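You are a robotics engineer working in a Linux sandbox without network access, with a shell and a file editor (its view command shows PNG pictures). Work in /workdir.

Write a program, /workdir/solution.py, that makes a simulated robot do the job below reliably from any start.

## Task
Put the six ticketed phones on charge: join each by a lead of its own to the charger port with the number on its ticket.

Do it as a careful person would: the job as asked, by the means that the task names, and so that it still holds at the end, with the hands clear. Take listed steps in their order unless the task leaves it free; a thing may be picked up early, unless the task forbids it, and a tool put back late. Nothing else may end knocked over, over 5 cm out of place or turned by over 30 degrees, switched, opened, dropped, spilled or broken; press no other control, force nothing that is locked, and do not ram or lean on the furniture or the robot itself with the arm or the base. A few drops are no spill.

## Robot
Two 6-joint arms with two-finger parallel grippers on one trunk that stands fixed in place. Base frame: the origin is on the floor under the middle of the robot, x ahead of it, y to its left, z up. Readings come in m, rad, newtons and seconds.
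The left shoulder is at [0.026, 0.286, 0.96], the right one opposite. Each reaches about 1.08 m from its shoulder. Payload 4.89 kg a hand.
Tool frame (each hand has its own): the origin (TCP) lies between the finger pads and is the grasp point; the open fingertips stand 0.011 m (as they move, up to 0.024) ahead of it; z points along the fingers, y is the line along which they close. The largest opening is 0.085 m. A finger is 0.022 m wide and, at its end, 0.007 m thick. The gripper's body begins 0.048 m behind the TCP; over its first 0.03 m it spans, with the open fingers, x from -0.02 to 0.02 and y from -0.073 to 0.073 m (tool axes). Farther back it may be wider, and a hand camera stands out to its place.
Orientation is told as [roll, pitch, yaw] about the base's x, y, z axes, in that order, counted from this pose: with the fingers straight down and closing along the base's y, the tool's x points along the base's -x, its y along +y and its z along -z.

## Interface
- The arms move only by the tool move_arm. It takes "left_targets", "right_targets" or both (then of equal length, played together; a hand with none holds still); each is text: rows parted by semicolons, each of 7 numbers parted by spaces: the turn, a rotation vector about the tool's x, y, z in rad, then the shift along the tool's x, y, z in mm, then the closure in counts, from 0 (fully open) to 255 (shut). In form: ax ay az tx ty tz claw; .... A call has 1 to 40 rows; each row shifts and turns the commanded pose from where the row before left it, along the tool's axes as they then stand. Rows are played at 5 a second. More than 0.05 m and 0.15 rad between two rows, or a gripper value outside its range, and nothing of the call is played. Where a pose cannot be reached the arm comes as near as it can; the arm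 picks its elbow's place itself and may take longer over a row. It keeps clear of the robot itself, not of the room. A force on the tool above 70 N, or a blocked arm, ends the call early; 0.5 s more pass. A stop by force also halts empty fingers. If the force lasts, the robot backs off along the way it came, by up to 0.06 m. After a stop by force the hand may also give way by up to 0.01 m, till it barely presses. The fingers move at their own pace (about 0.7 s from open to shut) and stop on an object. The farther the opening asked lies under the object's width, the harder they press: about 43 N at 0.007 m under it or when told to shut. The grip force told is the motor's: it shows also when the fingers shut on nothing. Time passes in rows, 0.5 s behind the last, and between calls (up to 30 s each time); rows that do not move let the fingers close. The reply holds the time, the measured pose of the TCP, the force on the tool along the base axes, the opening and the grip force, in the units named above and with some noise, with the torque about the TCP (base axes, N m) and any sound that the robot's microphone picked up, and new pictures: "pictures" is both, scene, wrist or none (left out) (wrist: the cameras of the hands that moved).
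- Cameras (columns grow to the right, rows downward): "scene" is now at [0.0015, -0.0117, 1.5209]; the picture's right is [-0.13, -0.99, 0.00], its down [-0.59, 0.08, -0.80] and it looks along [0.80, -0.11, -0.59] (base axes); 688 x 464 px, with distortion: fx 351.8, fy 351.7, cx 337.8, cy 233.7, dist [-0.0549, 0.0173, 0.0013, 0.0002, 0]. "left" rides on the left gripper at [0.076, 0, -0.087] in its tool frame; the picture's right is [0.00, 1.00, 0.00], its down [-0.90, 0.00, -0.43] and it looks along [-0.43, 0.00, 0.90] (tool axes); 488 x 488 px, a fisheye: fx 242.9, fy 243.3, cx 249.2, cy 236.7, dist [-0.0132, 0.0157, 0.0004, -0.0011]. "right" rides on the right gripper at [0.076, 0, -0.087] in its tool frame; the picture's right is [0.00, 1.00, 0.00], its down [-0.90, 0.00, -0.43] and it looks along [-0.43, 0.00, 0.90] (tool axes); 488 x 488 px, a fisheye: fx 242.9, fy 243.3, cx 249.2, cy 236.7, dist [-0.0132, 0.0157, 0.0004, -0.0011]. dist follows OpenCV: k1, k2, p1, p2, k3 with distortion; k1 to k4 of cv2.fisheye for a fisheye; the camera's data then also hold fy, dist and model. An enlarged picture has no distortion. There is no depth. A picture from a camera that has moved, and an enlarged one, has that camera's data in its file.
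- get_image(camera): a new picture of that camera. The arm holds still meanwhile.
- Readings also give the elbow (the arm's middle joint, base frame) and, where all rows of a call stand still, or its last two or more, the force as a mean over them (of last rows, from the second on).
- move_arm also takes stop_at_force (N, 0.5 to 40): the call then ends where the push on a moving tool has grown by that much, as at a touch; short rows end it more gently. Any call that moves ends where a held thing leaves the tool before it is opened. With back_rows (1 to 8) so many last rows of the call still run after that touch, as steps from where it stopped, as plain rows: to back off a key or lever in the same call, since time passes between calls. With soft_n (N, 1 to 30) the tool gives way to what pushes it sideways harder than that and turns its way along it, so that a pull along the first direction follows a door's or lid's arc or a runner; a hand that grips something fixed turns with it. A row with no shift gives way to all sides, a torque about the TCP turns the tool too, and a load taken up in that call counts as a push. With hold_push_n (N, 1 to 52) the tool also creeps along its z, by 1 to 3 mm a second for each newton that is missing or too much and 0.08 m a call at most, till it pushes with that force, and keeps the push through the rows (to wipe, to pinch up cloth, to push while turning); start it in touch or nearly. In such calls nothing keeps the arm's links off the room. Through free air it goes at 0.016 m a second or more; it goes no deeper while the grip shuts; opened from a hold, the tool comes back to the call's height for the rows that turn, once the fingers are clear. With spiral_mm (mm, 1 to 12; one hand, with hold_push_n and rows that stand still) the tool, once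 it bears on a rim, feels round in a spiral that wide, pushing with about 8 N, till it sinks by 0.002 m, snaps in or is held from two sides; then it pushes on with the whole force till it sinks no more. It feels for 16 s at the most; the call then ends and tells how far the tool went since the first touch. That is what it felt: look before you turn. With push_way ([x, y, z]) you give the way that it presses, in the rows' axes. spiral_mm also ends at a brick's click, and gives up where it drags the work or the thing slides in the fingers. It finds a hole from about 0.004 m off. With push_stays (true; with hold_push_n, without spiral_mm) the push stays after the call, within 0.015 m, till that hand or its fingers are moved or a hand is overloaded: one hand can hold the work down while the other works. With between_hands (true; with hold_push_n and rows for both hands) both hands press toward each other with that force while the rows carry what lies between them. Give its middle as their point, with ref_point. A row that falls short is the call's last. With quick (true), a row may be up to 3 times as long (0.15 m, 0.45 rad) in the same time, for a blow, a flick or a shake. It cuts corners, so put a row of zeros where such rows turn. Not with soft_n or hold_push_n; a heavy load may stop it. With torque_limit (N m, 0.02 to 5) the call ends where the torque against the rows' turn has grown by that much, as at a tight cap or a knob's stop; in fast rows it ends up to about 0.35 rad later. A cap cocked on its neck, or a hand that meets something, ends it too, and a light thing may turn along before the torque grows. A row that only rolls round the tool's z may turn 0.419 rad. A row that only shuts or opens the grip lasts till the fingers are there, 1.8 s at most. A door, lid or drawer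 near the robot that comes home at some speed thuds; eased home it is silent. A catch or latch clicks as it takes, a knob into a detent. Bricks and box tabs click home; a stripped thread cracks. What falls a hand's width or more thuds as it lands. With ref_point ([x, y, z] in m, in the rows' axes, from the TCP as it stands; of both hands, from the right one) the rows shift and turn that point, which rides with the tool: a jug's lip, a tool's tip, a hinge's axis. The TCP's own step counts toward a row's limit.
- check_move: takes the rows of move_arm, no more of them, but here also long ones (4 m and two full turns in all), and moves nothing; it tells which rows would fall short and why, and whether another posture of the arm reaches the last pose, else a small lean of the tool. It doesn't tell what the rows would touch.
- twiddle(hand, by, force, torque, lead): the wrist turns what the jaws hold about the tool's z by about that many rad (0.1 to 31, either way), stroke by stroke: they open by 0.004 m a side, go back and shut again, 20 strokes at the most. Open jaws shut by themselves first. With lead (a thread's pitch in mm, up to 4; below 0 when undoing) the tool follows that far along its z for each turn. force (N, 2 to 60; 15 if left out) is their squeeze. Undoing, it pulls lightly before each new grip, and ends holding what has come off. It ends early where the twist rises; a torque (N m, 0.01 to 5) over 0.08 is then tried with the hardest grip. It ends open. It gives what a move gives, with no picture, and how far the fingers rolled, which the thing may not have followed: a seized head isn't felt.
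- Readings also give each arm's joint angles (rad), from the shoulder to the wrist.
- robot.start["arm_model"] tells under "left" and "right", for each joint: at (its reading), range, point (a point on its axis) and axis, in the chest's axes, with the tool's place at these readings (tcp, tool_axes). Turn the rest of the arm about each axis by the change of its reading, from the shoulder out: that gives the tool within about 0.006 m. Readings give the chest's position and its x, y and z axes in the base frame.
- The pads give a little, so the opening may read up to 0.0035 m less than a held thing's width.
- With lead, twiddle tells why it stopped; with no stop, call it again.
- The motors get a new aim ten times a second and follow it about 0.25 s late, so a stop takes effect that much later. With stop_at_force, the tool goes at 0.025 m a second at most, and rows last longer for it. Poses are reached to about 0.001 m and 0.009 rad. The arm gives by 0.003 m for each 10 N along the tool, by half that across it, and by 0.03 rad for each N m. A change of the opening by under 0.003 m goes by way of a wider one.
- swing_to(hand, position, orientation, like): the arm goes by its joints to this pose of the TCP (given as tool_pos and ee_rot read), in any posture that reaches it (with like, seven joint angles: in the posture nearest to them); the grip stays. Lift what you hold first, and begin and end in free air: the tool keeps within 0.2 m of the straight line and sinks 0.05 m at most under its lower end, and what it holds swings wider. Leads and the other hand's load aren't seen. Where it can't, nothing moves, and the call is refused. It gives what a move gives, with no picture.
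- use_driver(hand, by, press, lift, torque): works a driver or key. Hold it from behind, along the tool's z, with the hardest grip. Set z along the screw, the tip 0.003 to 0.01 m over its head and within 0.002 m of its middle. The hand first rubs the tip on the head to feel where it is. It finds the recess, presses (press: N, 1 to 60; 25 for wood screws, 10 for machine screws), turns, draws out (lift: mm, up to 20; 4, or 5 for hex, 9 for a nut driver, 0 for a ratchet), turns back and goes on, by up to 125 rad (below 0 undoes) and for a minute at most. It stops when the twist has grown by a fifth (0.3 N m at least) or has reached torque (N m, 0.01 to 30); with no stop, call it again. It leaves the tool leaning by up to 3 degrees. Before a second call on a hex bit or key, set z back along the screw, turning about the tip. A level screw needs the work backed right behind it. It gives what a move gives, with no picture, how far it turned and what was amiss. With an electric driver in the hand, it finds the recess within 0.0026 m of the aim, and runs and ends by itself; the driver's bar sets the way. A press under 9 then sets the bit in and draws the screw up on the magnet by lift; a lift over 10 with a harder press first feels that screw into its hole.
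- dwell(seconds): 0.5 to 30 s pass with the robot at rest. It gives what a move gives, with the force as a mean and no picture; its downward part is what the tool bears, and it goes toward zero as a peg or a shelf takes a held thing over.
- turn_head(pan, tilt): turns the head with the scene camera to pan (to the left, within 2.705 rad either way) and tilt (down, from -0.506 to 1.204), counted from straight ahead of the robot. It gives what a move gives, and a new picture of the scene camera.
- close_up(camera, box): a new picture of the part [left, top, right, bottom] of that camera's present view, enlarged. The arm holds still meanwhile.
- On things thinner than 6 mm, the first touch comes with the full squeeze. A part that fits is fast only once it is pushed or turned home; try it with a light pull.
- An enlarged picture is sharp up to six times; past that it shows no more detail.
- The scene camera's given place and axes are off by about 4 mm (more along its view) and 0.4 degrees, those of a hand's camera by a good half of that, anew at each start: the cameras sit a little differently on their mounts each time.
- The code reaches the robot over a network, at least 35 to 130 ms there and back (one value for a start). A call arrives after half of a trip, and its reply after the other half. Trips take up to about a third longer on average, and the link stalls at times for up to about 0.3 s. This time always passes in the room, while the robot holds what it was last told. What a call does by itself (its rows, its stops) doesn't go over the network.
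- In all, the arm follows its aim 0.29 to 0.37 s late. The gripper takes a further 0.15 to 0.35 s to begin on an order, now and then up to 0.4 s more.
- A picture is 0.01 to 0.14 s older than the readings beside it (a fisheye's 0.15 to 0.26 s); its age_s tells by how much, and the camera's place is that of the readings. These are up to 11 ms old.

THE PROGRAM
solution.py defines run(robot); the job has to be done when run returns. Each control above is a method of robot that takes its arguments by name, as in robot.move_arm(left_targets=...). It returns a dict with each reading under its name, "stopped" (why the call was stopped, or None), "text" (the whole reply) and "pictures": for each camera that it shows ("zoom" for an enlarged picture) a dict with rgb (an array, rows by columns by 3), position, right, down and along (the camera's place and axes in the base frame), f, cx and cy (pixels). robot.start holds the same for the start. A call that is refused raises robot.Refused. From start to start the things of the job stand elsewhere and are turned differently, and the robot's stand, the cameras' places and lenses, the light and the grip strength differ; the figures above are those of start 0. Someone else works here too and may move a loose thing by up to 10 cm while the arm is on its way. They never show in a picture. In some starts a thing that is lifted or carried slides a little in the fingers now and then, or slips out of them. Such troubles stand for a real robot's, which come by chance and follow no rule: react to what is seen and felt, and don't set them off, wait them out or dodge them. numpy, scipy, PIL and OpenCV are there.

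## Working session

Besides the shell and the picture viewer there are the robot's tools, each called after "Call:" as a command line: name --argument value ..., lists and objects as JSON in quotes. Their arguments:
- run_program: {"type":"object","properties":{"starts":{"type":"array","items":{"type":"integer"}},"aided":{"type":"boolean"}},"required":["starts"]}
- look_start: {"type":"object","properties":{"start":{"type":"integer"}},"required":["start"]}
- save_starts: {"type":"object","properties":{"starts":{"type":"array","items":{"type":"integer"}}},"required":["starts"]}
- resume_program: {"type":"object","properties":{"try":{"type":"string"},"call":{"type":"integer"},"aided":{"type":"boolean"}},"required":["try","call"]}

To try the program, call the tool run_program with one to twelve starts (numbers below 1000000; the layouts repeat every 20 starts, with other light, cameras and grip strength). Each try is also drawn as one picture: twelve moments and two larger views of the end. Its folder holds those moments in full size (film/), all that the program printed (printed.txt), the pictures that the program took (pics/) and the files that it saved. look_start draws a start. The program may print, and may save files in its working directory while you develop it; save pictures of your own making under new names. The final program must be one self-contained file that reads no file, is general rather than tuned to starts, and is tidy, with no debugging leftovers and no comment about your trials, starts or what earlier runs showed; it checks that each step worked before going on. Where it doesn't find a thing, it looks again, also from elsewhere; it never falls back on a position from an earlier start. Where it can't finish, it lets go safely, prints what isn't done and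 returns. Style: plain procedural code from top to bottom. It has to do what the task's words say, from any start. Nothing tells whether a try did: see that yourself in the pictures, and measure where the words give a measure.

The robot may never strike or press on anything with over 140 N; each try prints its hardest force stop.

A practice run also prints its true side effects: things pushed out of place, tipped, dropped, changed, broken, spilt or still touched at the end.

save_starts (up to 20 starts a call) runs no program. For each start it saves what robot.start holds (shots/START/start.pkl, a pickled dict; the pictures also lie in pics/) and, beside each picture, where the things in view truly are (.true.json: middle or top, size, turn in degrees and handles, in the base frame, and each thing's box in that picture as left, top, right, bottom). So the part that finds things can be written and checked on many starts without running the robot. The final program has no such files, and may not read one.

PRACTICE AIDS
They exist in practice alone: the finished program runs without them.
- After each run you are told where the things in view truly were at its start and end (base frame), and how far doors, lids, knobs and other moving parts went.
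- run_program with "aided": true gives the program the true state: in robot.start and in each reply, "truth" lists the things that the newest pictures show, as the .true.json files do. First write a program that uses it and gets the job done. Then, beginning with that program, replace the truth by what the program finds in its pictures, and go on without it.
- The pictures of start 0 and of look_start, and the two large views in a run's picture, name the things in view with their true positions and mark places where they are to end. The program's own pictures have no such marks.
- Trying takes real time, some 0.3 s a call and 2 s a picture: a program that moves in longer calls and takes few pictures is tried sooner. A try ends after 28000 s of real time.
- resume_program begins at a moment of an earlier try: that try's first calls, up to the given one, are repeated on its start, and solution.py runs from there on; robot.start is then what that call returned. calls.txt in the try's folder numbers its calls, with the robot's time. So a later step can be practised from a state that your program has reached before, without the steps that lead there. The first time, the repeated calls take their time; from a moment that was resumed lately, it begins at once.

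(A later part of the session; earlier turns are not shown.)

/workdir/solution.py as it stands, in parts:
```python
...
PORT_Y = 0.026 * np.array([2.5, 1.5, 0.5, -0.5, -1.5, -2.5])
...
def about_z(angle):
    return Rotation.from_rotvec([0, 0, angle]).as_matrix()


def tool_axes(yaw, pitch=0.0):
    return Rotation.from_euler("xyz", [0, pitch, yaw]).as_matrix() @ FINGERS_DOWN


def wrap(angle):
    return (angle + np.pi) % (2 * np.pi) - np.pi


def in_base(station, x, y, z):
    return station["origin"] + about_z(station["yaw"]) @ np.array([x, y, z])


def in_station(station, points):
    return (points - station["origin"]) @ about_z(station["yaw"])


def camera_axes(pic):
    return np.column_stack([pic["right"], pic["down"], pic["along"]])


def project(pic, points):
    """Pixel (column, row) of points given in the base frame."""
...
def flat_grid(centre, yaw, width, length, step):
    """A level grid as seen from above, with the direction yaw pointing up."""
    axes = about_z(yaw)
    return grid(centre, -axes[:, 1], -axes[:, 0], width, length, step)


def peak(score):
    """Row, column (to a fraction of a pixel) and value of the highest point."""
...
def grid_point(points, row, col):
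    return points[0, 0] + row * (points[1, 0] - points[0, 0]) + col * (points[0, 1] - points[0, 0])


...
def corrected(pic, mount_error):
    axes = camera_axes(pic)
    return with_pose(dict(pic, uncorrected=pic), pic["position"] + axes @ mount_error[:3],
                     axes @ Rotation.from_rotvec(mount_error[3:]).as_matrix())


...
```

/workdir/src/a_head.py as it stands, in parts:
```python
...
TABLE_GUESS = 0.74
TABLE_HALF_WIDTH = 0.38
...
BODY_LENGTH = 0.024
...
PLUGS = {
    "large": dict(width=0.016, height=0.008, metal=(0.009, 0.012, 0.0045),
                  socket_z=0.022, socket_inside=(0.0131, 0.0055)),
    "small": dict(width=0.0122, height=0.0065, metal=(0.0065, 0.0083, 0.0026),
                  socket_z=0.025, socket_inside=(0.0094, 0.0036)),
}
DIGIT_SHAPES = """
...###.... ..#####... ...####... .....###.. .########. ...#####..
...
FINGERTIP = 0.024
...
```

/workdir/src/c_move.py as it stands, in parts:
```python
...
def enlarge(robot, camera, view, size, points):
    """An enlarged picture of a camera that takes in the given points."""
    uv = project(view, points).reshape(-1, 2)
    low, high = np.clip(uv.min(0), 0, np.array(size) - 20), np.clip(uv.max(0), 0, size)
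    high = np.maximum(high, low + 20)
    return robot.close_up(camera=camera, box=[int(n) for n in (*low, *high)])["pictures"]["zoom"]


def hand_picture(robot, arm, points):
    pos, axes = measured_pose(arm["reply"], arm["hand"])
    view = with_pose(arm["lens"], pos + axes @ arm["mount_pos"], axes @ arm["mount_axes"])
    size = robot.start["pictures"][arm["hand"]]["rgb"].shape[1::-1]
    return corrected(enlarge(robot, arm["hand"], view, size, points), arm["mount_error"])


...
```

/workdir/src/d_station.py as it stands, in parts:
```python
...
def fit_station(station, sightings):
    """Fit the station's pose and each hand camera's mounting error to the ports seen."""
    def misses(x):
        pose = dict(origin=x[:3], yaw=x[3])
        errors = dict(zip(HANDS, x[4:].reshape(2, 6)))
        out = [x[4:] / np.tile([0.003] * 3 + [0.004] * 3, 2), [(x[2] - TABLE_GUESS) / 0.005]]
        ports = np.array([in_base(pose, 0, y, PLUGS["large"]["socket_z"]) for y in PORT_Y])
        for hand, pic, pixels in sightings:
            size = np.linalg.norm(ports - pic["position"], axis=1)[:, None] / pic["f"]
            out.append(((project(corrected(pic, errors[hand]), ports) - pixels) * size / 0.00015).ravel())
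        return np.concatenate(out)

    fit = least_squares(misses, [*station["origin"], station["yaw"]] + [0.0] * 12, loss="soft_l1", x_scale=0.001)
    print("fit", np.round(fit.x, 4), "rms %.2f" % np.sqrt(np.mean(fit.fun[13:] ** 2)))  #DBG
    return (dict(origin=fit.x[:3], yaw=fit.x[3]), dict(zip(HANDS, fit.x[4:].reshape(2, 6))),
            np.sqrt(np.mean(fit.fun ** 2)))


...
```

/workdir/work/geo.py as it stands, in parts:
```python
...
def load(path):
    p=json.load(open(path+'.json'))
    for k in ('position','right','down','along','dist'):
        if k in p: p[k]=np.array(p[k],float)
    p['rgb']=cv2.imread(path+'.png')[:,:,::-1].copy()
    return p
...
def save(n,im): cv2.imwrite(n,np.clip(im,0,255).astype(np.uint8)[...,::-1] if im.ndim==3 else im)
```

```bash
cd /workdir; for d in $(ls -d runs/* | tail -4); do echo $d; cat $d/printed.txt | cut -c1-220; done; ls $d
```

```text
runs/006_start0
row score 0.90 scale 0.994
digits [2 3 1 6 4 5] [0.95 0.93 0.93 0.94 0.96 0.92] [0.49 0.53 0.33 0.66 0.13 0.68]
digits [1 2 3 4 5 6] [0.34 0.72 0.71 0.61 0.59 0.64] [0.32 0.35 0.38 0.21 0.53 0.46]
{'origin': array([ 0.80933005, -0.08610218,  0.74      ]), 'yaw': np.float64(-0.004225706582032454), 'tickets': [2, 3, 1, 6, 4, 5], 'port_numbers': [1, 2, 3, 4, 5, 6]}
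ports 6 0.65
fit [ 0.8162 -0.0851  0.7389 -0.0015  0.      0.0004 -0.0003  0.0017  0.0009  0.0019  0.     -0.     -0.     -0.      0.     -0.    ] rms 0.50
ports 6 1.20
fit [ 0.8157 -0.0839  0.7397  0.0016  0.0009  0.0001 -0.0011  0.0004  0.0003 -0.0009  0.      0.      0.     -0.     -0.      0.    ] rms 0.45
ports 6 1.04
fit [ 0.815  -0.0842  0.7403 -0.0068  0.0018  0.0005 -0.0019  0.0005 -0.0072  0.0023 -0.      0.     -0.     -0.      0.     -0.    ] rms 0.43
ports 6 0.82
fit [ 0.815  -0.0841  0.7409 -0.0027  0.0019  0.0014 -0.0021  0.002  -0.0068 -0.0002 -0.      0.      0.      0.     -0.     -0.    ] rms 0.82
True
[-0.      0.2928  0.0244] 0.44
[-0.      0.2128  0.0245] 0.56
[-0.      0.1327  0.0246] 0.49
ports 6 0.73
fit [ 0.815  -0.0841  0.7409 -0.0014  0.0018  0.0014 -0.0021  0.002  -0.0064 -0.0008 -0.0013  0.0017  0.0031 -0.0014 -0.0034  0.002 ] rms 0.74
ports 6 1.02
fit [ 0.8148 -0.084   0.7406 -0.0023  0.0019  0.001  -0.0022  0.0017 -0.0066 -0.0006 -0.0004  0.0031  0.0033  0.0059 -0.0067  0.0041] rms 0.84
ports 6 0.96
fit [ 0.8145 -0.0841  0.7402  0.0021  0.0017  0.0006 -0.0022  0.0018 -0.0049 -0.003  -0.0006  0.0021  0.003   0.0035 -0.0046 -0.0002] rms 1.05
ports 6 0.74
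fit [ 0.8145 -0.0841  0.74    0.0018  0.0017  0.0004 -0.0022  0.0018 -0.005  -0.003  -0.0008  0.0017  0.003   0.0023 -0.0038  0.0005] rms 1.01
True
[-0.     -0.2929  0.0242] 0.42
[-0.     -0.2129  0.0242] 0.4
[-0.     -0.1328  0.0242] 0.44
runs/006_start3
row score 0.93 scale 1.011
digits [2 3 1 6 4 5] [0.94 0.93 0.93 0.94 0.96 0.92] [0.5  0.52 0.35 0.66 0.12 0.68]
digits [1 2 3 4 5 6] [0.32 0.74 0.72 0.62 0.56 0.63] [0.3  0.36 0.4  0.22 0.5  0.44]
{'origin': array([0.6767851 , 0.07280982, 0.74      ]), 'yaw': np.float64(0.008464522519355035), 'tickets': [2, 3, 1, 6, 4, 5], 'port_numbers': [1, 2, 3, 4, 5, 6]}
ports 5 0.33
ports 6 0.50
fit [ 0.6687  0.0649  0.7401  0.0406  0.0001  0.0001 -0.0005 -0.0005 -0.0012 -0.0193  0.      0.      0.     -0.     -0.     -0.    ] rms 1.81
ports 6 0.88
fit [ 0.6655  0.0649  0.7404  0.0076 -0.0008  0.     -0.0025  0.0025 -0.0032 -0.0028  0.     -0.     -0.      0.      0.      0.    ] rms 2.40
ports 6 0.76
fit [ 0.6657  0.0648  0.7404  0.0041 -0.0013 -0.     -0.002   0.0024 -0.0025 -0.0001 -0.     -0.      0.     -0.     -0.      0.    ] rms 2.22
True
[-0.      0.2923  0.0253] 0.4
[-0.      0.2127  0.0253] 0.53
[-0.      0.1328  0.0254] 0.42
ports 6 0.96
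fit [ 0.6657  0.0648  0.7404  0.005  -0.0013 -0.0001 -0.002   0.0024 -0.0022 -0.0006 -0.0025 -0.0006  0.0045 -0.0011 -0.0023  0.0023] rms 1.91
ports 6 1.50
fit [ 0.6652  0.0653  0.7399  0.004  -0.0012 -0.0014 -0.0021 -0.0013 -0.0002  0.0001 -0.0008  0.0015  0.005   0.0091 -0.0062  0.0007] rms 2.31
ports 6 1.33
fit [ 0.665   0.0657  0.7398  0.0016 -0.0007 -0.0022 -0.0021 -0.0043 -0.0004  0.0014 -0.0002  0.0001  0.0051  0.0027 -0.0064 -0.0017] rms 2.36
ports 6 1.30
fit [ 0.665   0.0657  0.7397  0.0015 -0.0006 -0.0023 -0.002  -0.0044 -0.0007  0.0015 -0.0002 -0.0002  0.005   0.002  -0.0062 -0.0015] rms 2.18
True
[-0.     -0.2934  0.0242] 0.56
[-0.     -0.2131  0.0242] 0.56
[-0.     -0.1334  0.0243] 0.68
runs/006_start6
row score 0.92 scale 0.995
digits [2 3 1 6 4 5] [0.95 0.93 0.94 0.93 0.97 0.9 ] [0.5  0.52 0.34 0.66 0.13 0.67]
digits [1 2 3 4 5 6] [0.36 0.77 0.71 0.64 0.56 0.64] [0.31 0.34 0.39 0.21 0.51 0.46]
{'origin': array([ 0.82009125, -0.08261277,  0.74      ]), 'yaw': np.float64(-0.0028609122241687007), 'tickets': [2, 3, 1, 6, 4, 5], 'port_numbers': [1, 2, 3, 4, 5, 6]}
ports 6 0.70
fit [ 0.8125 -0.0818  0.7403  0.002   0.     -0.0001 -0.     -0.0009 -0.0005 -0.001  -0.     -0.     -0.      0.     -0.      0.    ] rms 0.43
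ports 6 1.65
fit [ 0.8152 -0.0832  0.7398  0.0014  0.0006  0.0012  0.0026  0.0005  0.0002 -0.0011 -0.     -0.     -0.      0.     -0.      0.    ] rms 0.34
ports 6 1.49
fit [ 0.8148 -0.0838  0.7414 -0.0029  0.0002  0.0026  0.0017  0.     -0.002   0.0011  0.     -0.      0.      0.      0.     -0.    ] rms 0.37
ports 6 1.30
fit [ 0.8147 -0.084   0.7401 -0.0006  0.0001  0.0007  0.0021 -0.003  -0.0018 -0.0005  0.     -0.     -0.      0.      0.     -0.    ] rms 0.66
True
[-0.      0.2917  0.0246] 0.68
[-0.      0.2117  0.0247] 0.7
[-0.      0.1318  0.0248] 0.67
ports 6 0.90
fit [ 0.8147 -0.084   0.7401 -0.0012  0.0002  0.0007  0.0021 -0.003  -0.0021 -0.0002 -0.0002  0.0019 -0.0019  0.0012  0.0007 -0.0035] rms 0.59
ports 6 1.05
fit [ 0.8146 -0.0842  0.74   -0.0025 -0.      0.0005  0.0021 -0.0034 -0.0021  0.0002  0.0019  0.0015 -0.0024 -0.0002 -0.0077 -0.0053] rms 0.82
ports 6 0.98
fit [ 0.8143 -0.0843  0.7395  0.0049 -0.0007 -0.      0.002  -0.0032  0.0011 -0.0042  0.0001  0.0011 -0.0024  0.0013  0.0017 -0.0071] rms 1.12
ports 6 0.76
fit [ 0.8142 -0.0844  0.7398  0.0037 -0.0006  0.      0.0019 -0.0041  0.0004 -0.0035 -0.0001  0.0022 -0.0028  0.0046  0.0021 -0.0061] rms 1.14
True
[ 0.     -0.2934  0.0238] 0.45
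[ 0.     -0.213   0.0238] 0.38
[ 0.     -0.1327  0.0238] 0.53
runs/006_start9
row score 0.91 scale 0.992
digits [2 3 1 6 4 5] [0.95 0.93 0.93 0.94 0.97 0.91] [0.5  0.51 0.34 0.65 0.13 0.68]
digits [1 2 3 4 5 6] [0.33 0.73 0.73 0.64 0.59 0.64] [0.29 0.36 0.4  0.22 0.51 0.48]
{'origin': array([0.66163688, 0.01950314, 0.74      ]), 'yaw': np.float64(-0.001841204132787267), 'tickets': [2, 3, 1, 6, 4, 5], 'port_numbers': [1, 2, 3, 4, 5, 6]}
ports 6 1.04
fit [ 0.6622  0.0152  0.7406  0.0021  0.     -0.0002  0.0001  0.0005  0.0003  0.0005 -0.      0.      0.     -0.     -0.      0.    ] rms 0.11
ports 6 1.37
fit [ 0.6648  0.0149  0.7408  0.0019  0.0013  0.0007  0.0019 -0.0006  0.0005  0.0016 -0.      0.      0.      0.     -0.     -0.    ] rms 0.09
ports 6 1.24
fit [ 0.6649  0.0154  0.7395 -0.0001  0.002  -0.0004  0.0022  0.0001 -0.0005  0.0022  0.      0.     -0.     -0.      0.      0.    ] rms 0.11
ports 6 1.08
fit [ 0.6649  0.0154  0.7394  0.0003  0.0019 -0.0005  0.0023 -0.0003 -0.0005  0.0021  0.     -0.     -0.     -0.     -0.     -0.    ] rms 0.17
True
[-0.      0.293   0.0244] 0.58
[-0.      0.2132  0.0244] 0.59
[-0.      0.1332  0.0243] 0.57
ports 6 1.34
fit [ 0.6649  0.0154  0.7394 -0.0001  0.002  -0.0005  0.0023 -0.0003 -0.0006  0.0023 -0.0006 -0.0001 -0.0003  0.0003  0.0011 -0.0011] rms 0.16
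ports 6 1.44
fit [ 0.6649  0.0154  0.7394 -0.0005  0.0021 -0.0006  0.0023 -0.0002 -0.001   0.0024 -0.0008  0.0001  0.0003  0.0017  0.0021 -0.0002] rms 0.31
ports 6 1.32
fit [ 0.6648  0.0157  0.7396  0.0008  0.0025 -0.0006  0.0022 -0.0006 -0.0014  0.0013 -0.0005 -0.0003 -0.0001 -0.0018  0.0029 -0.0022] rms 0.69
ports 6 1.21
fit [ 0.6648  0.0157  0.7395  0.0001  0.0025 -0.0006  0.0022 -0.0005 -0.0017  0.0017 -0.0008 -0.0004  0.     -0.0021  0.004  -0.0011] rms 0.69
True
[-0.     -0.2929  0.0248] 0.51
[-0.     -0.213   0.0247] 0.48
[-0.     -0.133   0.0247] 0.55
calls.txt
film
film.png
pics
printed.txt
solution.py
survey.pkl
```

```bash
cd /workdir
cat > work/t6.py <<'EOF'
import sys,pickle; sys.path[:0]=['work','.']
from geo import save
from solution import *
np.set_printoptions(suppress=True,linewidth=200,precision=2)
d=pickle.load(open('runs/006_start3/survey.pkl','rb')); st=d['station']
ports = np.array([in_base(st, 0, y, 0.022) for y in PORT_Y])
ims=[]
for h,pic,px in d['sightings']:
    r=(project(corrected(pic,d['errors'][h]),ports)-px)*np.linalg.norm(ports-pic['position'],axis=1)[:,None]/pic['f']*1000
    print(h,pic['f'],pic['age_s'],r.T.ravel())
    ims.append(cv2.resize(pic['rgb'],(440,int(440*pic['rgb'].shape[0]/pic['rgb'].shape[1]))))
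tops=[cv2.resize(p['rgb'],(440,440)) for k,h,p in d['log'] if k=='top']
print([p['rgb'].shape for k,h,p in d['log']],[p['f'] for k,h,p in d['log']])
save('work/m.png',np.vstack([np.hstack(ims[:4]),np.hstack(tops)]))
EOF
python3 work/t6.py
```

```text
left 373.5 0.165 [ 0.29 -0.01  0.41 -0.23 -0.32 -2.52 -0.05 -0.05 -0.09 -0.05 -0.06 -0.  ]
left 594.1 0.157 [-0.05 -0.01  0.03  0.09  0.17  0.3  -0.01  0.03  0.08  0.17  0.25  0.33]
left 502.3 0.175 [-0.15 -0.13 -0.08 -0.03  0.04  0.15  0.05 -0.04  0.   -0.07 -0.04 -0.13]
right 594.9 0.256 [-0.18 -0.14 -0.17 -0.13 -0.01 -0.01  0.07 -0.1  -0.29 -0.43 -0.56 -0.79]
right 458.1 0.248 [ 0.31  0.12  0.02 -0.02  0.02  0.15  0.14  0.12  0.11  0.12  0.13  0.12]
right 588.0 0.256 [-0.08 -0.11 -0.08  0.02  0.12  0.26 -0.07 -0.02  0.02  0.06  0.07  0.07]
right 497.4 0.251 [ 0.29  0.08 -0.04 -0.09 -0.07  0.03 -0.02 -0.03 -0.04 -0.01  0.01 -0.03]
[(488, 488, 3), (488, 488, 3), (488, 488, 3), (488, 488, 3), (488, 488, 3), (488, 488, 3)] [384.7, 384.7, 497.9, 383.8, 388.1, 500.7]
```

View /workdir/work/m.png

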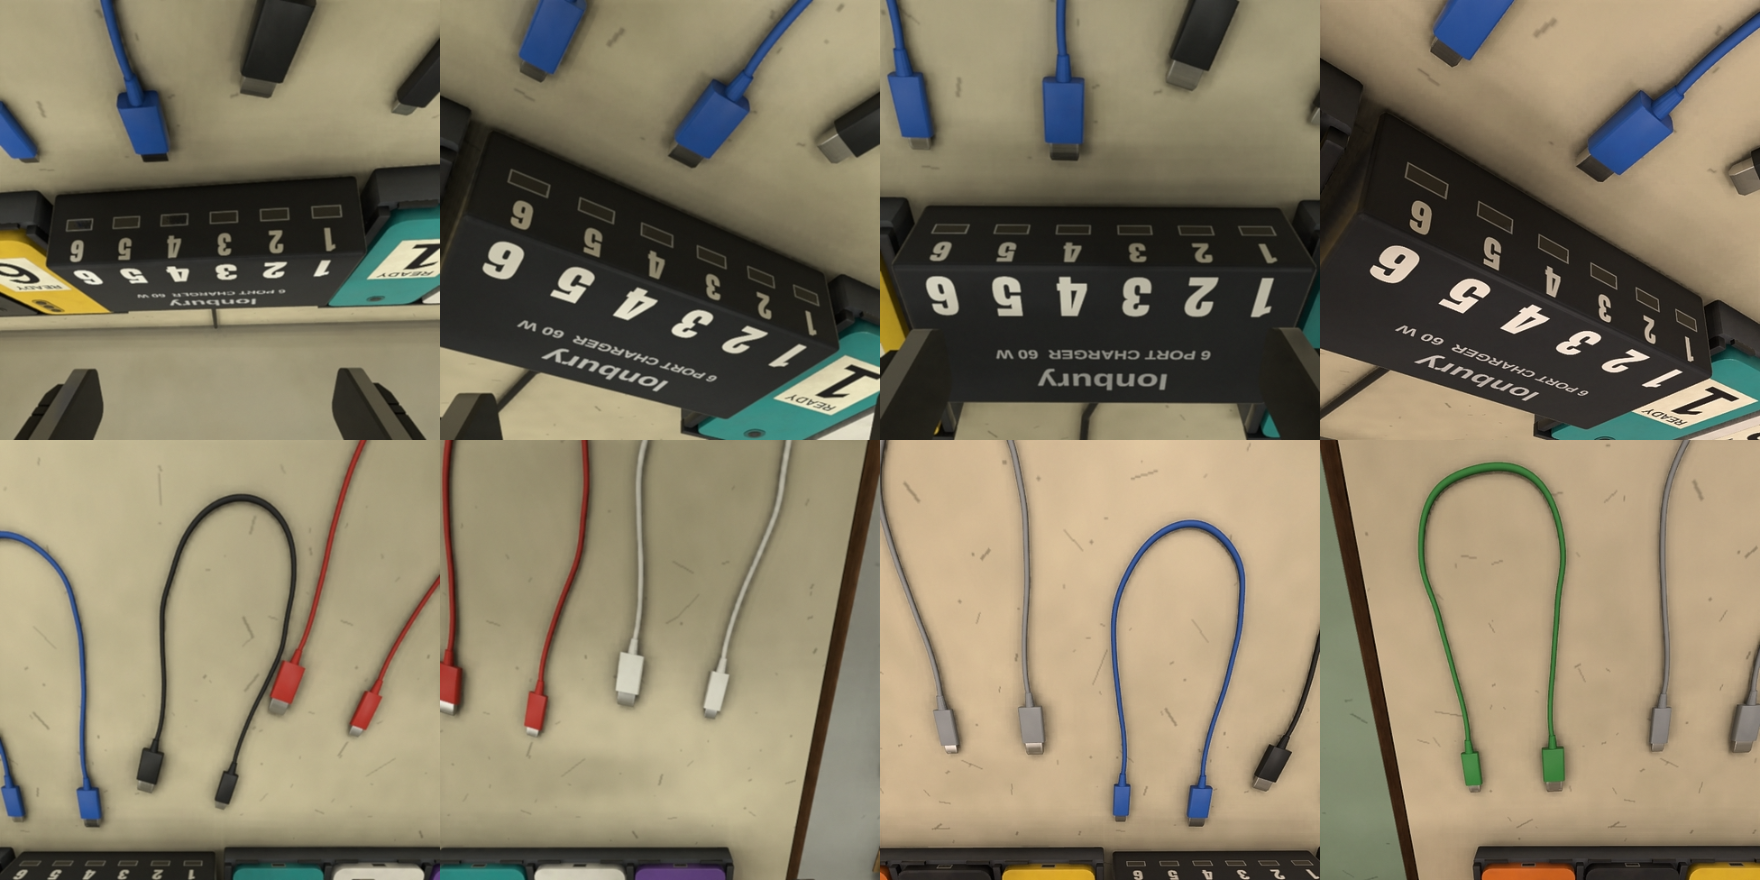

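```bash
cd /workdir; cat > work/truth.py <<'EOF'
import json,glob
def truth(i):
    T={}
    for f in glob.glob(f'/workdir/shots/{i%20}/pics/*.true.json'):
        for t in json.load(open(f))['things']: T[t['name']]=t
    return T
EOF
cat > work/t7.py <<'EOF'
import sys,pickle; sys.path[:0]=['work','.']
from geo import save
from truth import truth
from solution import *
np.set_printoptions(suppress=True,linewidth=200,precision=2)
out={}
for s in (0,3,6,9):
    d=pickle.load(open('runs/006_start%d/survey.pkl'%s,'rb')); st=d['station']; T=truth(s)
    for k,h,p in d['log']:
        if k!='top': continue
        rgb=p['rgb'].astype(float); tab=np.median(rgb[100:400,100:400].reshape(-1,3),0)
        for n,t in T.items():
            if 'plug' not in n: continue
            c=np.array(t['centre'])+[0,0,0.004]; uv=project(p,c)
            if not (20<uv[0]<468 and 20<uv[1]<468): continue
            u,v=uv.round().astype(int)
            col=np.median(rgb[v-3:v+4,u-3:u+4].reshape(-1,3),0)
            loc=np.median(rgb[max(v-45,0):v+45,max(u-45,0):u+45].reshape(-1,3),0)
            L=np.log((col+10)/(loc+10))
            out.setdefault(n.split()[1],[]).append([L.mean(),L[0]-L[1],L[2]-L[1]])
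        if s==3 and h=='right':
            pass
        print(s,h,tab,end='; ')
        m=(rgb[...,1]>1.3*rgb[...,0])&(rgb[...,1]>1.3*rgb[...,2]); m=cv2.erode(m.astype(np.uint8),np.ones((9,9)))>0
        if m.sum()>50:
            L=np.log((np.median(rgb[m],0)+10)/(tab+10)); out.setdefault('green',[]).append([L.mean(),L[0]-L[1],L[2]-L[1]])
print()
for k,v in out.items(): v=np.array(v); print(k,len(v),v.mean(0),v.min(0),v.max(0))
EOF
python3 work/t7.py
```

```text
0 left [164. 158. 136.]; 0 left [171. 165. 142.]; 0 right [186. 185. 164.]; 0 right [193. 191. 167.]; 3 left [181. 171. 137.]; 3 left [166. 156. 125.]; 3 right [203. 179. 144.]; 3 right [185. 163. 130.]; 6 left [177. 162. 132.]; 6 left [197. 181. 148.]; 6 right [179. 163. 134.]; 6 right [186. 170. 137.]; 9 left [190. 183. 156.]; 9 left [174. 167. 142.]; 9 right [224. 216. 186.]; 9 right [214. 207. 177.]; 
red 13 [-0.56  0.85  0.06] [-0.69  0.75  0.02] [-0.44  0.98  0.1 ]
black 12 [-0.98 -0.05  0.14] [-1.12 -0.06  0.13] [-0.74 -0.03  0.16]
blue 12 [-0.44 -0.45  0.64] [-0.53 -0.55  0.56] [-0.33 -0.35  0.7 ]
white 9 [ 0.25 -0.04  0.12] [ 0.2  -0.05  0.11] [ 0.29 -0.04  0.12]
grey 13 [-0.1  -0.08  0.15] [-0.16 -0.08  0.12] [ 0.   -0.07  0.17]
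green 5 [-0.57 -0.68 -0.38] [-0.61 -0.71 -0.41] [-0.51 -0.62 -0.34]
```

```bash
cd /workdir; python3 - <<'EOF'
s=open('src/a_head.py').read()
s=s.replace('DIGIT_SHAPES = """','''# Tints are logarithms of red over green and of blue over green, counted from the table's.
LEAD_TINTS = {"red": (0.85, 0.06), "blue": (-0.45, 0.64), "green": (-0.68, -0.38)}
LEADS = ("white", "grey", "black", *LEAD_TINTS)
DIGIT_SHAPES = """''')
open('src/a_head.py','w').write(s)
s=open('src/c_move.py').read()
s=s.replace('''    return corrected(enlarge(robot, arm["hand"], view, size, points), arm["mount_error"])''','''    pic = corrected(enlarge(robot, arm["hand"], view, size, points), arm["mount_error"])
    return dict(pic, tool_pos=pos, tool_axes=axes)''')
open('src/c_move.py','w').write(s)
s=open('src/d_station.py').read()
s=s.replace('''            out.append(((project(corrected(pic, errors[hand]), ports) - pixels) * size / 0.00015).ravel())''','''            miss = ((project(corrected(pic, errors[hand]), ports) - pixels) * size / 0.00015).ravel()
            out.append(miss / (1 + miss ** 2 / 4) ** 0.4)''')
s=s.replace('''[0.0] * 12, loss="soft_l1", x_scale=0.001)''','''[0.0] * 12, x_scale=0.001)''')
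open('src/d_station.py','w').write(s)
EOF
cat > src/e_plugs.py <<'EOF'


# ================================================================ finding plugs on the table
def ramp(values, low, high):
    return np.clip((values - low) / (high - low), 0, 1)


def pixel_rays(pic):
    rows, cols = np.indices(pic["rgb"].shape[:2])
    rays = np.stack([(cols - pic["cx"]) / pic["f"], (rows - pic["cy"]) / pic["f"], np.ones(rows.shape)], -1)
    return rays @ camera_axes(pic).T


def box_corners(centre, yaw, size):
    signs = np.array([(i, j, k) for i in (-1, 1) for j in (-1, 1) for k in (-1, 1)])
    return centre + (signs * np.array(size) / 2) @ about_z(yaw).T


def table_mask(pic, station, seated):
    """Pixels that look at the open table: not at the station, a seated plug or the fingers."""
    rays = pixel_rays(pic)
    mask = rays[..., 2] < -0.2
    drop = np.minimum(rays[..., 2:], -0.2)
    for height in (0.0, 0.045):
        points = in_station(station, pic["position"] + rays * (station["origin"][2] + height - pic["position"][2]) / drop)
        mask &= (points[..., 0] < -0.003) | (np.abs(points[..., 1]) > 0.34)
        if height == 0:
            mask &= np.abs(points[..., 1]) < TABLE_HALF_WIDTH + 0.05
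    eye = pic["tool_axes"].T @ (pic["position"] - pic["tool_pos"])
    sight = rays @ pic["tool_axes"]
    mask &= eye[0] + sight[..., 0] * (FINGERTIP - eye[2]) / np.maximum(sight[..., 2], 0.01) > 0.012
    mask = mask.astype(np.uint8)
    for kind, socket in seated:
        size = np.array([BODY_LENGTH + 0.004, PLUGS[kind]["width"] + 0.002, PLUGS[kind]["height"] + 0.002])
        corners = box_corners(socket - about_z(station["yaw"])[:, 0] * BODY_LENGTH / 2, station["yaw"], size)
        if np.all((corners - pic["position"]) @ pic["along"] > 0.02):
            cv2.fillConvexPoly(mask, cv2.convexHull(project(pic, corners).astype(np.int32)), 0)
    return mask > 0


def colour_maps(pic, mask):
    """Per pixel, from 0 to 1: how much it has each lead's colour, and how much it is not bare table."""
    logs = np.log(cv2.GaussianBlur(pic["rgb"].astype(np.float32), (0, 0), 0.8) + 10)
    light, red, blue = logs.mean(2), logs[..., 0] - logs[..., 1], logs[..., 2] - logs[..., 1]
    if mask.sum() < 2000:
        return {name: np.zeros_like(light) for name in (*LEADS, "any")}
    wood = mask & (red - blue >= np.percentile((red - blue)[mask], 35))
    light, red, blue = [channel - np.median(channel[wood]) for channel in (light, red, blue)]
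    bare = (mask & (np.hypot(red, blue) < 0.06) & (light > -0.6)).astype(np.float32)
    blur = 0.015 * pic["f"] / (pic["position"][2] - TABLE_GUESS) / 4
    weight, *sums = [cv2.GaussianBlur(cv2.resize(bare * channel, None, fx=0.25, fy=0.25, interpolation=cv2.INTER_AREA),
                                      (0, 0), blur) for channel in (1, light, red, blue)]
    light, red, blue = [channel - cv2.resize(total / (weight + 0.01), channel.shape[::-1])
                        for channel, total in zip((light, red, blue), sums)]
    tint = np.hypot(red, blue)
    maps = {}
    for name, (a, b) in LEAD_TINTS.items():
        along = (red * a + blue * b) / np.hypot(a, b)
        maps[name] = ramp(along / np.hypot(a, b), 0.3, 0.55) * ramp(along / (tint + 1e-6), 0.8, 0.9)
    neutral = ramp(tint, 0.36, 0.26)
    cold = ramp(blue - red, 0.05, 0.12) * ramp(blue, 0.0, 0.05) * neutral
    maps["white"] = cold * ramp(light, -0.02, 0.12)
    maps["grey"] = cold * ramp(light, 0.17, 0.06) * ramp(light, -0.65, -0.45)
    maps["black"] = neutral * ramp(light, -0.45, -0.7) * np.maximum(ramp(blue - red, 0, 0.06), ramp(light, -0.9, -1.2))
    maps["any"] = np.max([*maps.values(), cold, ramp(tint, 0.15, 0.25)], 0)
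    return {name: (chart * mask).astype(np.float32) for name, chart in maps.items()}


def look_up(chart, pic, points):
    """Values of a picture-sized chart at points in space, 0 outside the picture."""
    uv = project(pic, points).astype(np.float32)
    return cv2.remap(chart, uv[..., 0], uv[..., 1], cv2.INTER_LINEAR, borderValue=0)


def plug_probes(kind, eye, band):
    """Points just inside (weight above 0) and outside (below 0) of a plug's outline as seen from
    eye, in the plug's frame: origin in the middle of its body, x toward the tip."""
    w, h, half = PLUGS[kind]["width"] / 2, PLUGS[kind]["height"] / 2 - 0.0003, BODY_LENGTH / 2
    tip = half + PLUGS[kind]["metal"][0]
    probes = []
    for side in (-1, 1):
        z = -h if side * eye[1] > w else h
        for x in np.linspace(-0.8, 0.8, 7) * half:
            probes += [(x, side * (w - band), z, 1), (x, side * (w + band), z, -1)]
        for y in (0.62 * w, 0.8 * w):
            z = -h if -eye[0] > half else h
            probes += [(band - half, side * y, z, 1), (-band - half, side * (y + 0.0006), z, -1)]
        z = -h if eye[0] > half else h
        for y, beyond in ((0.3 * w, -0.4), (0.82 * w, -1)):
            probes += [(half - band, side * y, z, 1), (half + band, side * y, z, beyond)]
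        for back in (0.006, 0.009, 0.012):
            probes += [(-half - back, 0, 0, 0.7), (-half - back, side * 0.006, 0, -0.7)]
        probes += [(tip + 0.004, side * 0.001, 0, -1), (0, side * 0.002, h, 1)]
    probes = np.array(probes)
    return probes[:, :3], probes[:, 3] / probes[probes[:, 3] > 0, 3].sum()


def best_pose(chart, pic, kind, centre, shifts, yaws, band):
    """Of all these shifts and yaws, the pose at which a level plug fits a colour chart best."""
    moves = np.array([(a, b, 0) for a in shifts for b in shifts])
    best = (-1, centre, 0)
    for yaw in yaws:
        axes = about_z(yaw)
        points, weights = plug_probes(kind, axes.T @ (pic["position"] - centre), band)
        scores = look_up(chart, pic, centre + (moves[:, None] + points[None]) @ axes.T) @ weights
        if scores.max() > best[0]:
            best = (float(scores.max()), centre + axes @ moves[scores.argmax()], yaw)
    return best


def find_plugs(pic, chart, table_z):
    """Plugs of one colour in a picture, the best fit first; each place is tried as either kind."""
    sight = pixel_rays(pic)[pic["rgb"].shape[0] // 2, pic["rgb"].shape[1] // 2]
    middle = pic["position"] + sight * (table_z + 0.006 - pic["position"][2]) / sight[2]
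    span = min(0.6, 1.5 * np.linalg.norm(middle - pic["position"]) * pic["rgb"].shape[1] / pic["f"])
    points = flat_grid(middle, 0, span, span, 0.001)
    disc = cv2.getStructuringElement(cv2.MORPH_ELLIPSE, (13, 13)).astype(np.float32)
    solid = cv2.filter2D(look_up(chart, pic, points), -1, disc / disc.sum())
    solid = cv2.GaussianBlur(solid, (0, 0), 2.5)
    chart = cv2.GaussianBlur(chart, (0, 0), 0.0004 * pic["f"] / np.linalg.norm(middle - pic["position"]))
    plugs = []
    for _ in range(4):
        row, col, value = peak(solid)
        if value < 0.42:
            break
        cv2.circle(solid, (round(col), round(row)), 17, 0, -1)
        for kind in PLUGS:
            centre = np.array([*grid_point(points, row, col)[:2], table_z + PLUGS[kind]["height"] / 2])
            _, centre, yaw = best_pose(chart, pic, kind, centre, np.linspace(-0.009, 0.009, 13),
                                       np.radians(np.arange(0, 360, 10)), 0.0018)
            for reach, turn, band in ((0.002, 0.12, 0.0012), (0.0007, 0.04, 0.0008)):
                score, centre, yaw = best_pose(chart, pic, kind, centre, np.linspace(-reach, reach, 9),
                                               yaw + np.linspace(-turn, turn, 7), band)
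            plugs.append(dict(kind=kind, centre=centre, yaw=wrap(yaw), score=score))
    return sorted(plugs, key=lambda plug: -plug["score"])
EOF
cat > work/build.sh <<'EOF'
#!/bin/bash
# usage: build.sh [last part] ; FINAL=1 strips #DBG lines
cd /workdir
cat src/[a-y]_*.py ${1:-src/z_run.py} > solution.py
if [ -n "$FINAL" ]; then python3 - <<'PY'
import re
s=open('/workdir/solution.py').read()
s=re.sub(r'(?s)#DBG\{.*?#DBG\}\n','',s)
s=''.join(l for l in s.splitlines(True) if not l.rstrip().endswith('#DBG'))
s=re.sub(r'\n{4,}','\n\n\n',s)
open('/workdir/solution.py','w').write(s)
PY
fi
python3 -m pyflakes solution.py 2>/dev/null || python3 -c "import ast;ast.parse(open('/workdir/solution.py').read())"
EOF
chmod +x work/build.sh; work/build.sh src/z_survey.py
cat > work/t8.py <<'EOF'
import sys,pickle,time; sys.path[:0]=['work','.']
from geo import save
from truth import truth
from solution import *
np.set_printoptions(suppress=True,linewidth=200,precision=1)
ims=[]
for s in (0,3,6,9):
    d=pickle.load(open('runs/006_start%d/survey.pkl'%s,'rb')); st=d['station']; T=truth(s)
    for k,h,p in d['log']:
        if k!='top': continue
        p['tool_axes']=tool_axes(0); p['tool_pos']=p['position']-p['tool_axes']@[0.076,0,-0.087]
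        t=time.time(); maps=colour_maps(p,table_mask(p,st,[]))
        vis=np.zeros((488,488,3))
        for c,col in dict(white=(255,255,255),grey=(150,150,150),black=(255,0,255),red=(255,0,0),blue=(0,0,255),green=(0,255,0)).items(): vis+=maps[c][...,None]*col
        line=[]
        for c in LEADS:
            P=find_plugs(p,maps[c],st['origin'][2])
            for q in P:
                if q['score']<0.45: continue
                t_=T.get('%s %s plug'%(q['kind'],c)); e=''
                if t_:
                    err=(q['centre']-np.array(t_['centre']))[:2]*1000
                    e='%s %.0f'%(err,np.degrees(q['yaw'])-t_['yaw']-90) if np.abs(err).max()<10 else 'WRONG'
                line.append('%s/%s %.2f %s'%(c,q['kind'][0],q['score'],e))
        print(s,h,'%.1fs'%(time.time()-t),' | '.join(line))
        if s in (6,9): ims.append(np.vstack([cv2.resize(p['rgb'],(244,244)),cv2.resize(np.clip(vis,0,255),(244,244))]))
save('work/m.png',np.hstack(ims))
EOF
python3 work/t8.py
```

```text
0 left 1.8s white/s 0.46 WRONG | black/s 0.80 [ 2.1 -0.1] 1 | black/l 0.66 [0.9 0.6] 0 | black/s 0.60 WRONG | black/l 0.50 WRONG | red/l 0.83 [1.4 0.8] -1 | red/s 0.76 [ 2.1 -0.1] -1 | red/s 0.65 WRONG | red/s 0.55 [-3.8  0.8] 1 | red/l 0.54 [-4.9  1.9] -1 | red/l 0.51 WRONG | blue/l 0.67 [ 1.5 -0.3] 1 | blue/s 0.63 WRONG
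0 left 2.0s white/l 0.74 [1.8 0.5] -0 | white/s 0.64 [3.  0.6] 2 | white/s 0.59 WRONG | white/l 0.49 WRONG | red/s 0.85 [ 2.3 -0.7] 0 | red/l 0.73 [1.2 0. ] 0 | red/s 0.62 WRONG | red/s 0.58 [-3.7  0.5] -1 | red/l 0.54 WRONG | red/l 0.51 [-4.7  1.5] -3
0 right 2.0s grey/l 0.68 [1.  0.8] 1 | grey/s 0.61 WRONG | grey/s 0.57 [ 2.6 -0.9] -3 | grey/s 0.48 [ 6.  -0.1] -4 | grey/l 0.46 WRONG | black/s 0.63 WRONG | black/l 0.59 [-0.6  0.3] -1 | blue/s 0.87 [1.8 1.4] 0 | blue/l 0.81 [0.5 1.4] 0 | blue/s 0.61 WRONG | blue/l 0.56 WRONG | blue/l 0.54 [-5.2  1.3] 2
0 right 1.4s grey/s 0.83 [2.  1.5] -1 | grey/l 0.61 [1.6 1.3] -2 | grey/s 0.60 WRONG | grey/l 0.56 WRONG | green/l 0.89  | green/s 0.87  | green/s 0.64  | green/l 0.53 
3 left 1.9s black/l 0.67 [ 1.5 -0.6] 0 | black/s 0.66 [ 2.9 -0.8] 2 | black/s 0.62 WRONG | black/l 0.49 WRONG | red/l 0.91 [ 0.7 -0.3] 0 | red/s 0.80 [ 2. -1.] 1 | red/s 0.65 WRONG | red/l 0.60 [-4.3  1.3] 0 | red/l 0.60 WRONG | blue/s 0.70 [ 3.4 -2.2] 0 | blue/l 0.70 [ 1.7 -1.6] 2 | blue/s 0.59 WRONG | blue/l 0.50 WRONG
3 left 1.9s white/l 0.85 [ 1.1 -1.6] 0 | white/s 0.78 [ 2.3 -1. ] 0 | white/s 0.66 WRONG | white/l 0.58 WRONG | red/s 0.87 [ 2.7 -2.1] 1 | red/s 0.81 WRONG | red/l 0.62 [ 1.2 -2.1] 0 | red/l 0.54 WRONG | red/l 0.47 [-6.8  5.4] 7
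3 right 1.9s grey/l 0.81 [ 0.  -0.2] 0 | grey/s 0.67 WRONG | grey/s 0.62 [ 2.  -1.9] -2 | grey/l 0.50 WRONG | black/l 0.63 [0.4 0.4] 2 | black/s 0.62 WRONG | blue/s 0.87 [ 1.7 -0.3] -1 | blue/l 0.76 [ 0.2 -0.4] -1 | blue/s 0.61 WRONG | blue/s 0.61 [-3.5 -0.1] -1 | blue/l 0.56 WRONG | blue/l 0.49 [-6.5 -0.7] 3
3 right 1.5s grey/s 0.69 WRONG | grey/s 0.66 [2.  0.2] -4 | grey/s 0.58 WRONG | grey/l 0.53 [0.1 2.2] 4 | grey/l 0.48 WRONG | green/l 0.89  | green/s 0.86  | green/s 0.64  | green/s 0.60  | green/l 0.54  | green/l 0.45 
6 left 2.4s white/s 0.73 WRONG | white/l 0.62 [0.3 3.4] 3 | white/s 0.60 [1.6 4. ] 4 | white/l 0.48 WRONG | black/l 0.64 [0.2 0.9] -2 | black/s 0.63 [2.  1.1] 1 | black/s 0.62 WRONG | black/l 0.49 WRONG | red/l 0.90 [-0.8  1.2] -0 | red/s 0.77 [1.1 0.6] -1 | red/s 0.67 WRONG | red/l 0.58 [-6.4  2. ] -2 | red/l 0.54 WRONG | blue/l 0.72 [-0.2  0.2] -2 | blue/s 0.69 WRONG | blue/l 0.47 [-5.6 -2.5] -0 | blue/s 0.46 WRONG
6 left 2.1s white/s 0.81 WRONG | white/s 0.67 [2.3 0.8] 2 | white/s 0.62 WRONG | white/l 0.60 [0.5 1.3] 0 | white/l 0.50 WRONG | white/l 0.45 [6.9 1.9] 6 | black/s 0.67 [2.3 0.4] 2 | black/l 0.49 WRONG
6 right 2.2s grey/l 0.77 [-0.2  0.8] -0 | grey/s 0.72 [1.5 0.5] 1 | grey/s 0.62 WRONG | grey/l 0.50 WRONG | red/s 0.62 WRONG | red/l 0.53 [-1.4  2.2] 4 | red/l 0.46 [-3.2 -1.7] -157 | blue/s 0.90 [0.6 1.6] 1 | blue/l 0.86 [-0.   0.7] 0 | blue/s 0.65 WRONG | blue/l 0.58 WRONG | blue/l 0.55 [-5.7 -1.7] 0 | green/s 0.67  | green/l 0.65 
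6 right 1.6s grey/s 0.75 [1.4 1.3] -2 | grey/s 0.62 WRONG | grey/l 0.56 [-0.8  0.7] -1 | grey/l 0.50 WRONG | green/s 0.87  | green/l 0.77  | green/s 0.64  | green/l 0.52  | green/l 0.51 
9 left 2.8s black/s 0.81 [1.7 0.8] 0 | black/l 0.65 [-0.   0.9] 1 | black/s 0.59 WRONG | black/l 0.53 WRONG | black/l 0.53 [-1.6  1.1] -1 | red/l 0.76 [0.3 0.3] -1 | red/s 0.75 [1.3 0.8] -1 | red/s 0.65 WRONG | red/s 0.54 [-5.6  2.2] 1 | red/l 0.52 WRONG | red/l 0.47 [-7.6  1.5] 2 | blue/l 0.90 [-0.2  0.8] -0 | blue/s 0.82 [1.3 0.5] 0 | blue/s 0.66 WRONG | blue/l 0.57 [-7.3  2.2] 0 | blue/l 0.53 WRONG
9 left 2.1s white/l 0.81 [ 0.7 -0. ] -0 | white/s 0.65 [ 0.9 -0.5] 0 | white/s 0.62 WRONG | white/l 0.62 [ 4.2 -3.3] -4 | white/s 0.52 WRONG | white/l 0.52 WRONG | red/s 0.88 [1.2 0.5] 0 | red/l 0.78 [-0.  -0.2] 0 | red/s 0.62 WRONG | red/s 0.61 [-4.2  1.4] 0 | red/l 0.55 WRONG | red/l 0.50 [-7.3  1.2] -1
9 right 2.2s grey/l 0.90 [-0.1  1.5] -1 | grey/s 0.86 [1.6 1.2] -1 | grey/l 0.68 [-3.   1.3] -1 | grey/s 0.61 WRONG | grey/l 0.59 WRONG | grey/s 0.46 WRONG | black/l 0.63 [-0.3  0.5] -2 | black/s 0.61 WRONG | black/s 0.46 WRONG | blue/s 0.83 [1.2 1.3] -0 | blue/s 0.69 WRONG | blue/l 0.64 [-0.3  2. ] 3 | blue/l 0.59 WRONG | blue/s 0.47 WRONG | blue/l 0.47 [-9.9 -0.3] -150
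9 right 1.3s green/l 0.89  | green/s 0.87  | green/s 0.63  | green/l 0.57  | green/l 0.57 
```

View /workdir/work/m.png

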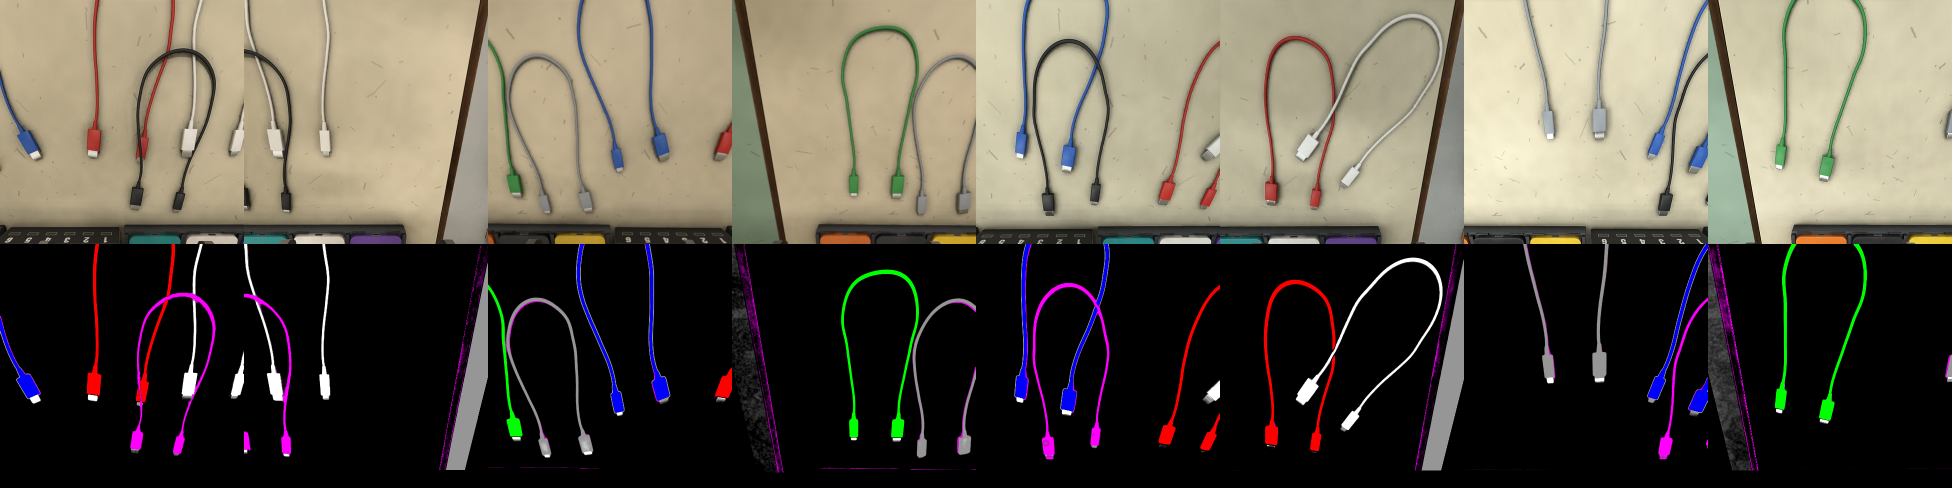

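```bash
cd /workdir
cat > work/t9.py <<'EOF'
import sys,pickle,time; sys.path[:0]=['work','.']
from geo import save
from truth import truth
from solution import *
ims=[]
for s,i,c,kind in [(3,0,'black','large'),(3,3,'grey','large'),(6,1,'white','large'),(6,0,'white','large'),(9,2,'blue','large'),(0,2,'grey','small'),(3,1,'red','large'),(6,0,'red','small')]:
    d=pickle.load(open('runs/006_start%d/survey.pkl'%s,'rb')); st=d['station']; T=truth(s)
    p=[p for k,h,p in d['log'] if k=='top'][i]
    p['tool_axes']=tool_axes(0); p['tool_pos']=p['position']-p['tool_axes']@[0.076,0,-0.087]
    maps=colour_maps(p,table_mask(p,st,[])); t=T['%s %s plug'%(kind,c)]
    cen=np.array(t['centre']); yaw=np.radians(t['yaw']+90)
    u,v=project(p,cen); M=np.array([[4,0,120-4*u],[0,4,120-4*v]])
    a=cv2.warpAffine(p['rgb'],M,(240,240),flags=cv2.INTER_CUBIC); b=cv2.warpAffine(np.dstack([maps[c]*200]*3),M,(240,240))
    pts,w=plug_probes(kind,about_z(yaw).T@(p['position']-cen),0.0008)
    for q,ww in zip(project(p,cen+pts@about_z(yaw).T),w):
        cv2.circle(b,tuple((M@[*q,1]).round().astype(int)),1,(0,200,0) if ww>0 else (255,0,0),-1)
    ims.append(np.vstack([a,b]))
save('work/m.png',np.hstack(ims))
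EOF
python3 work/t9.py
```

```text
(no output)
```

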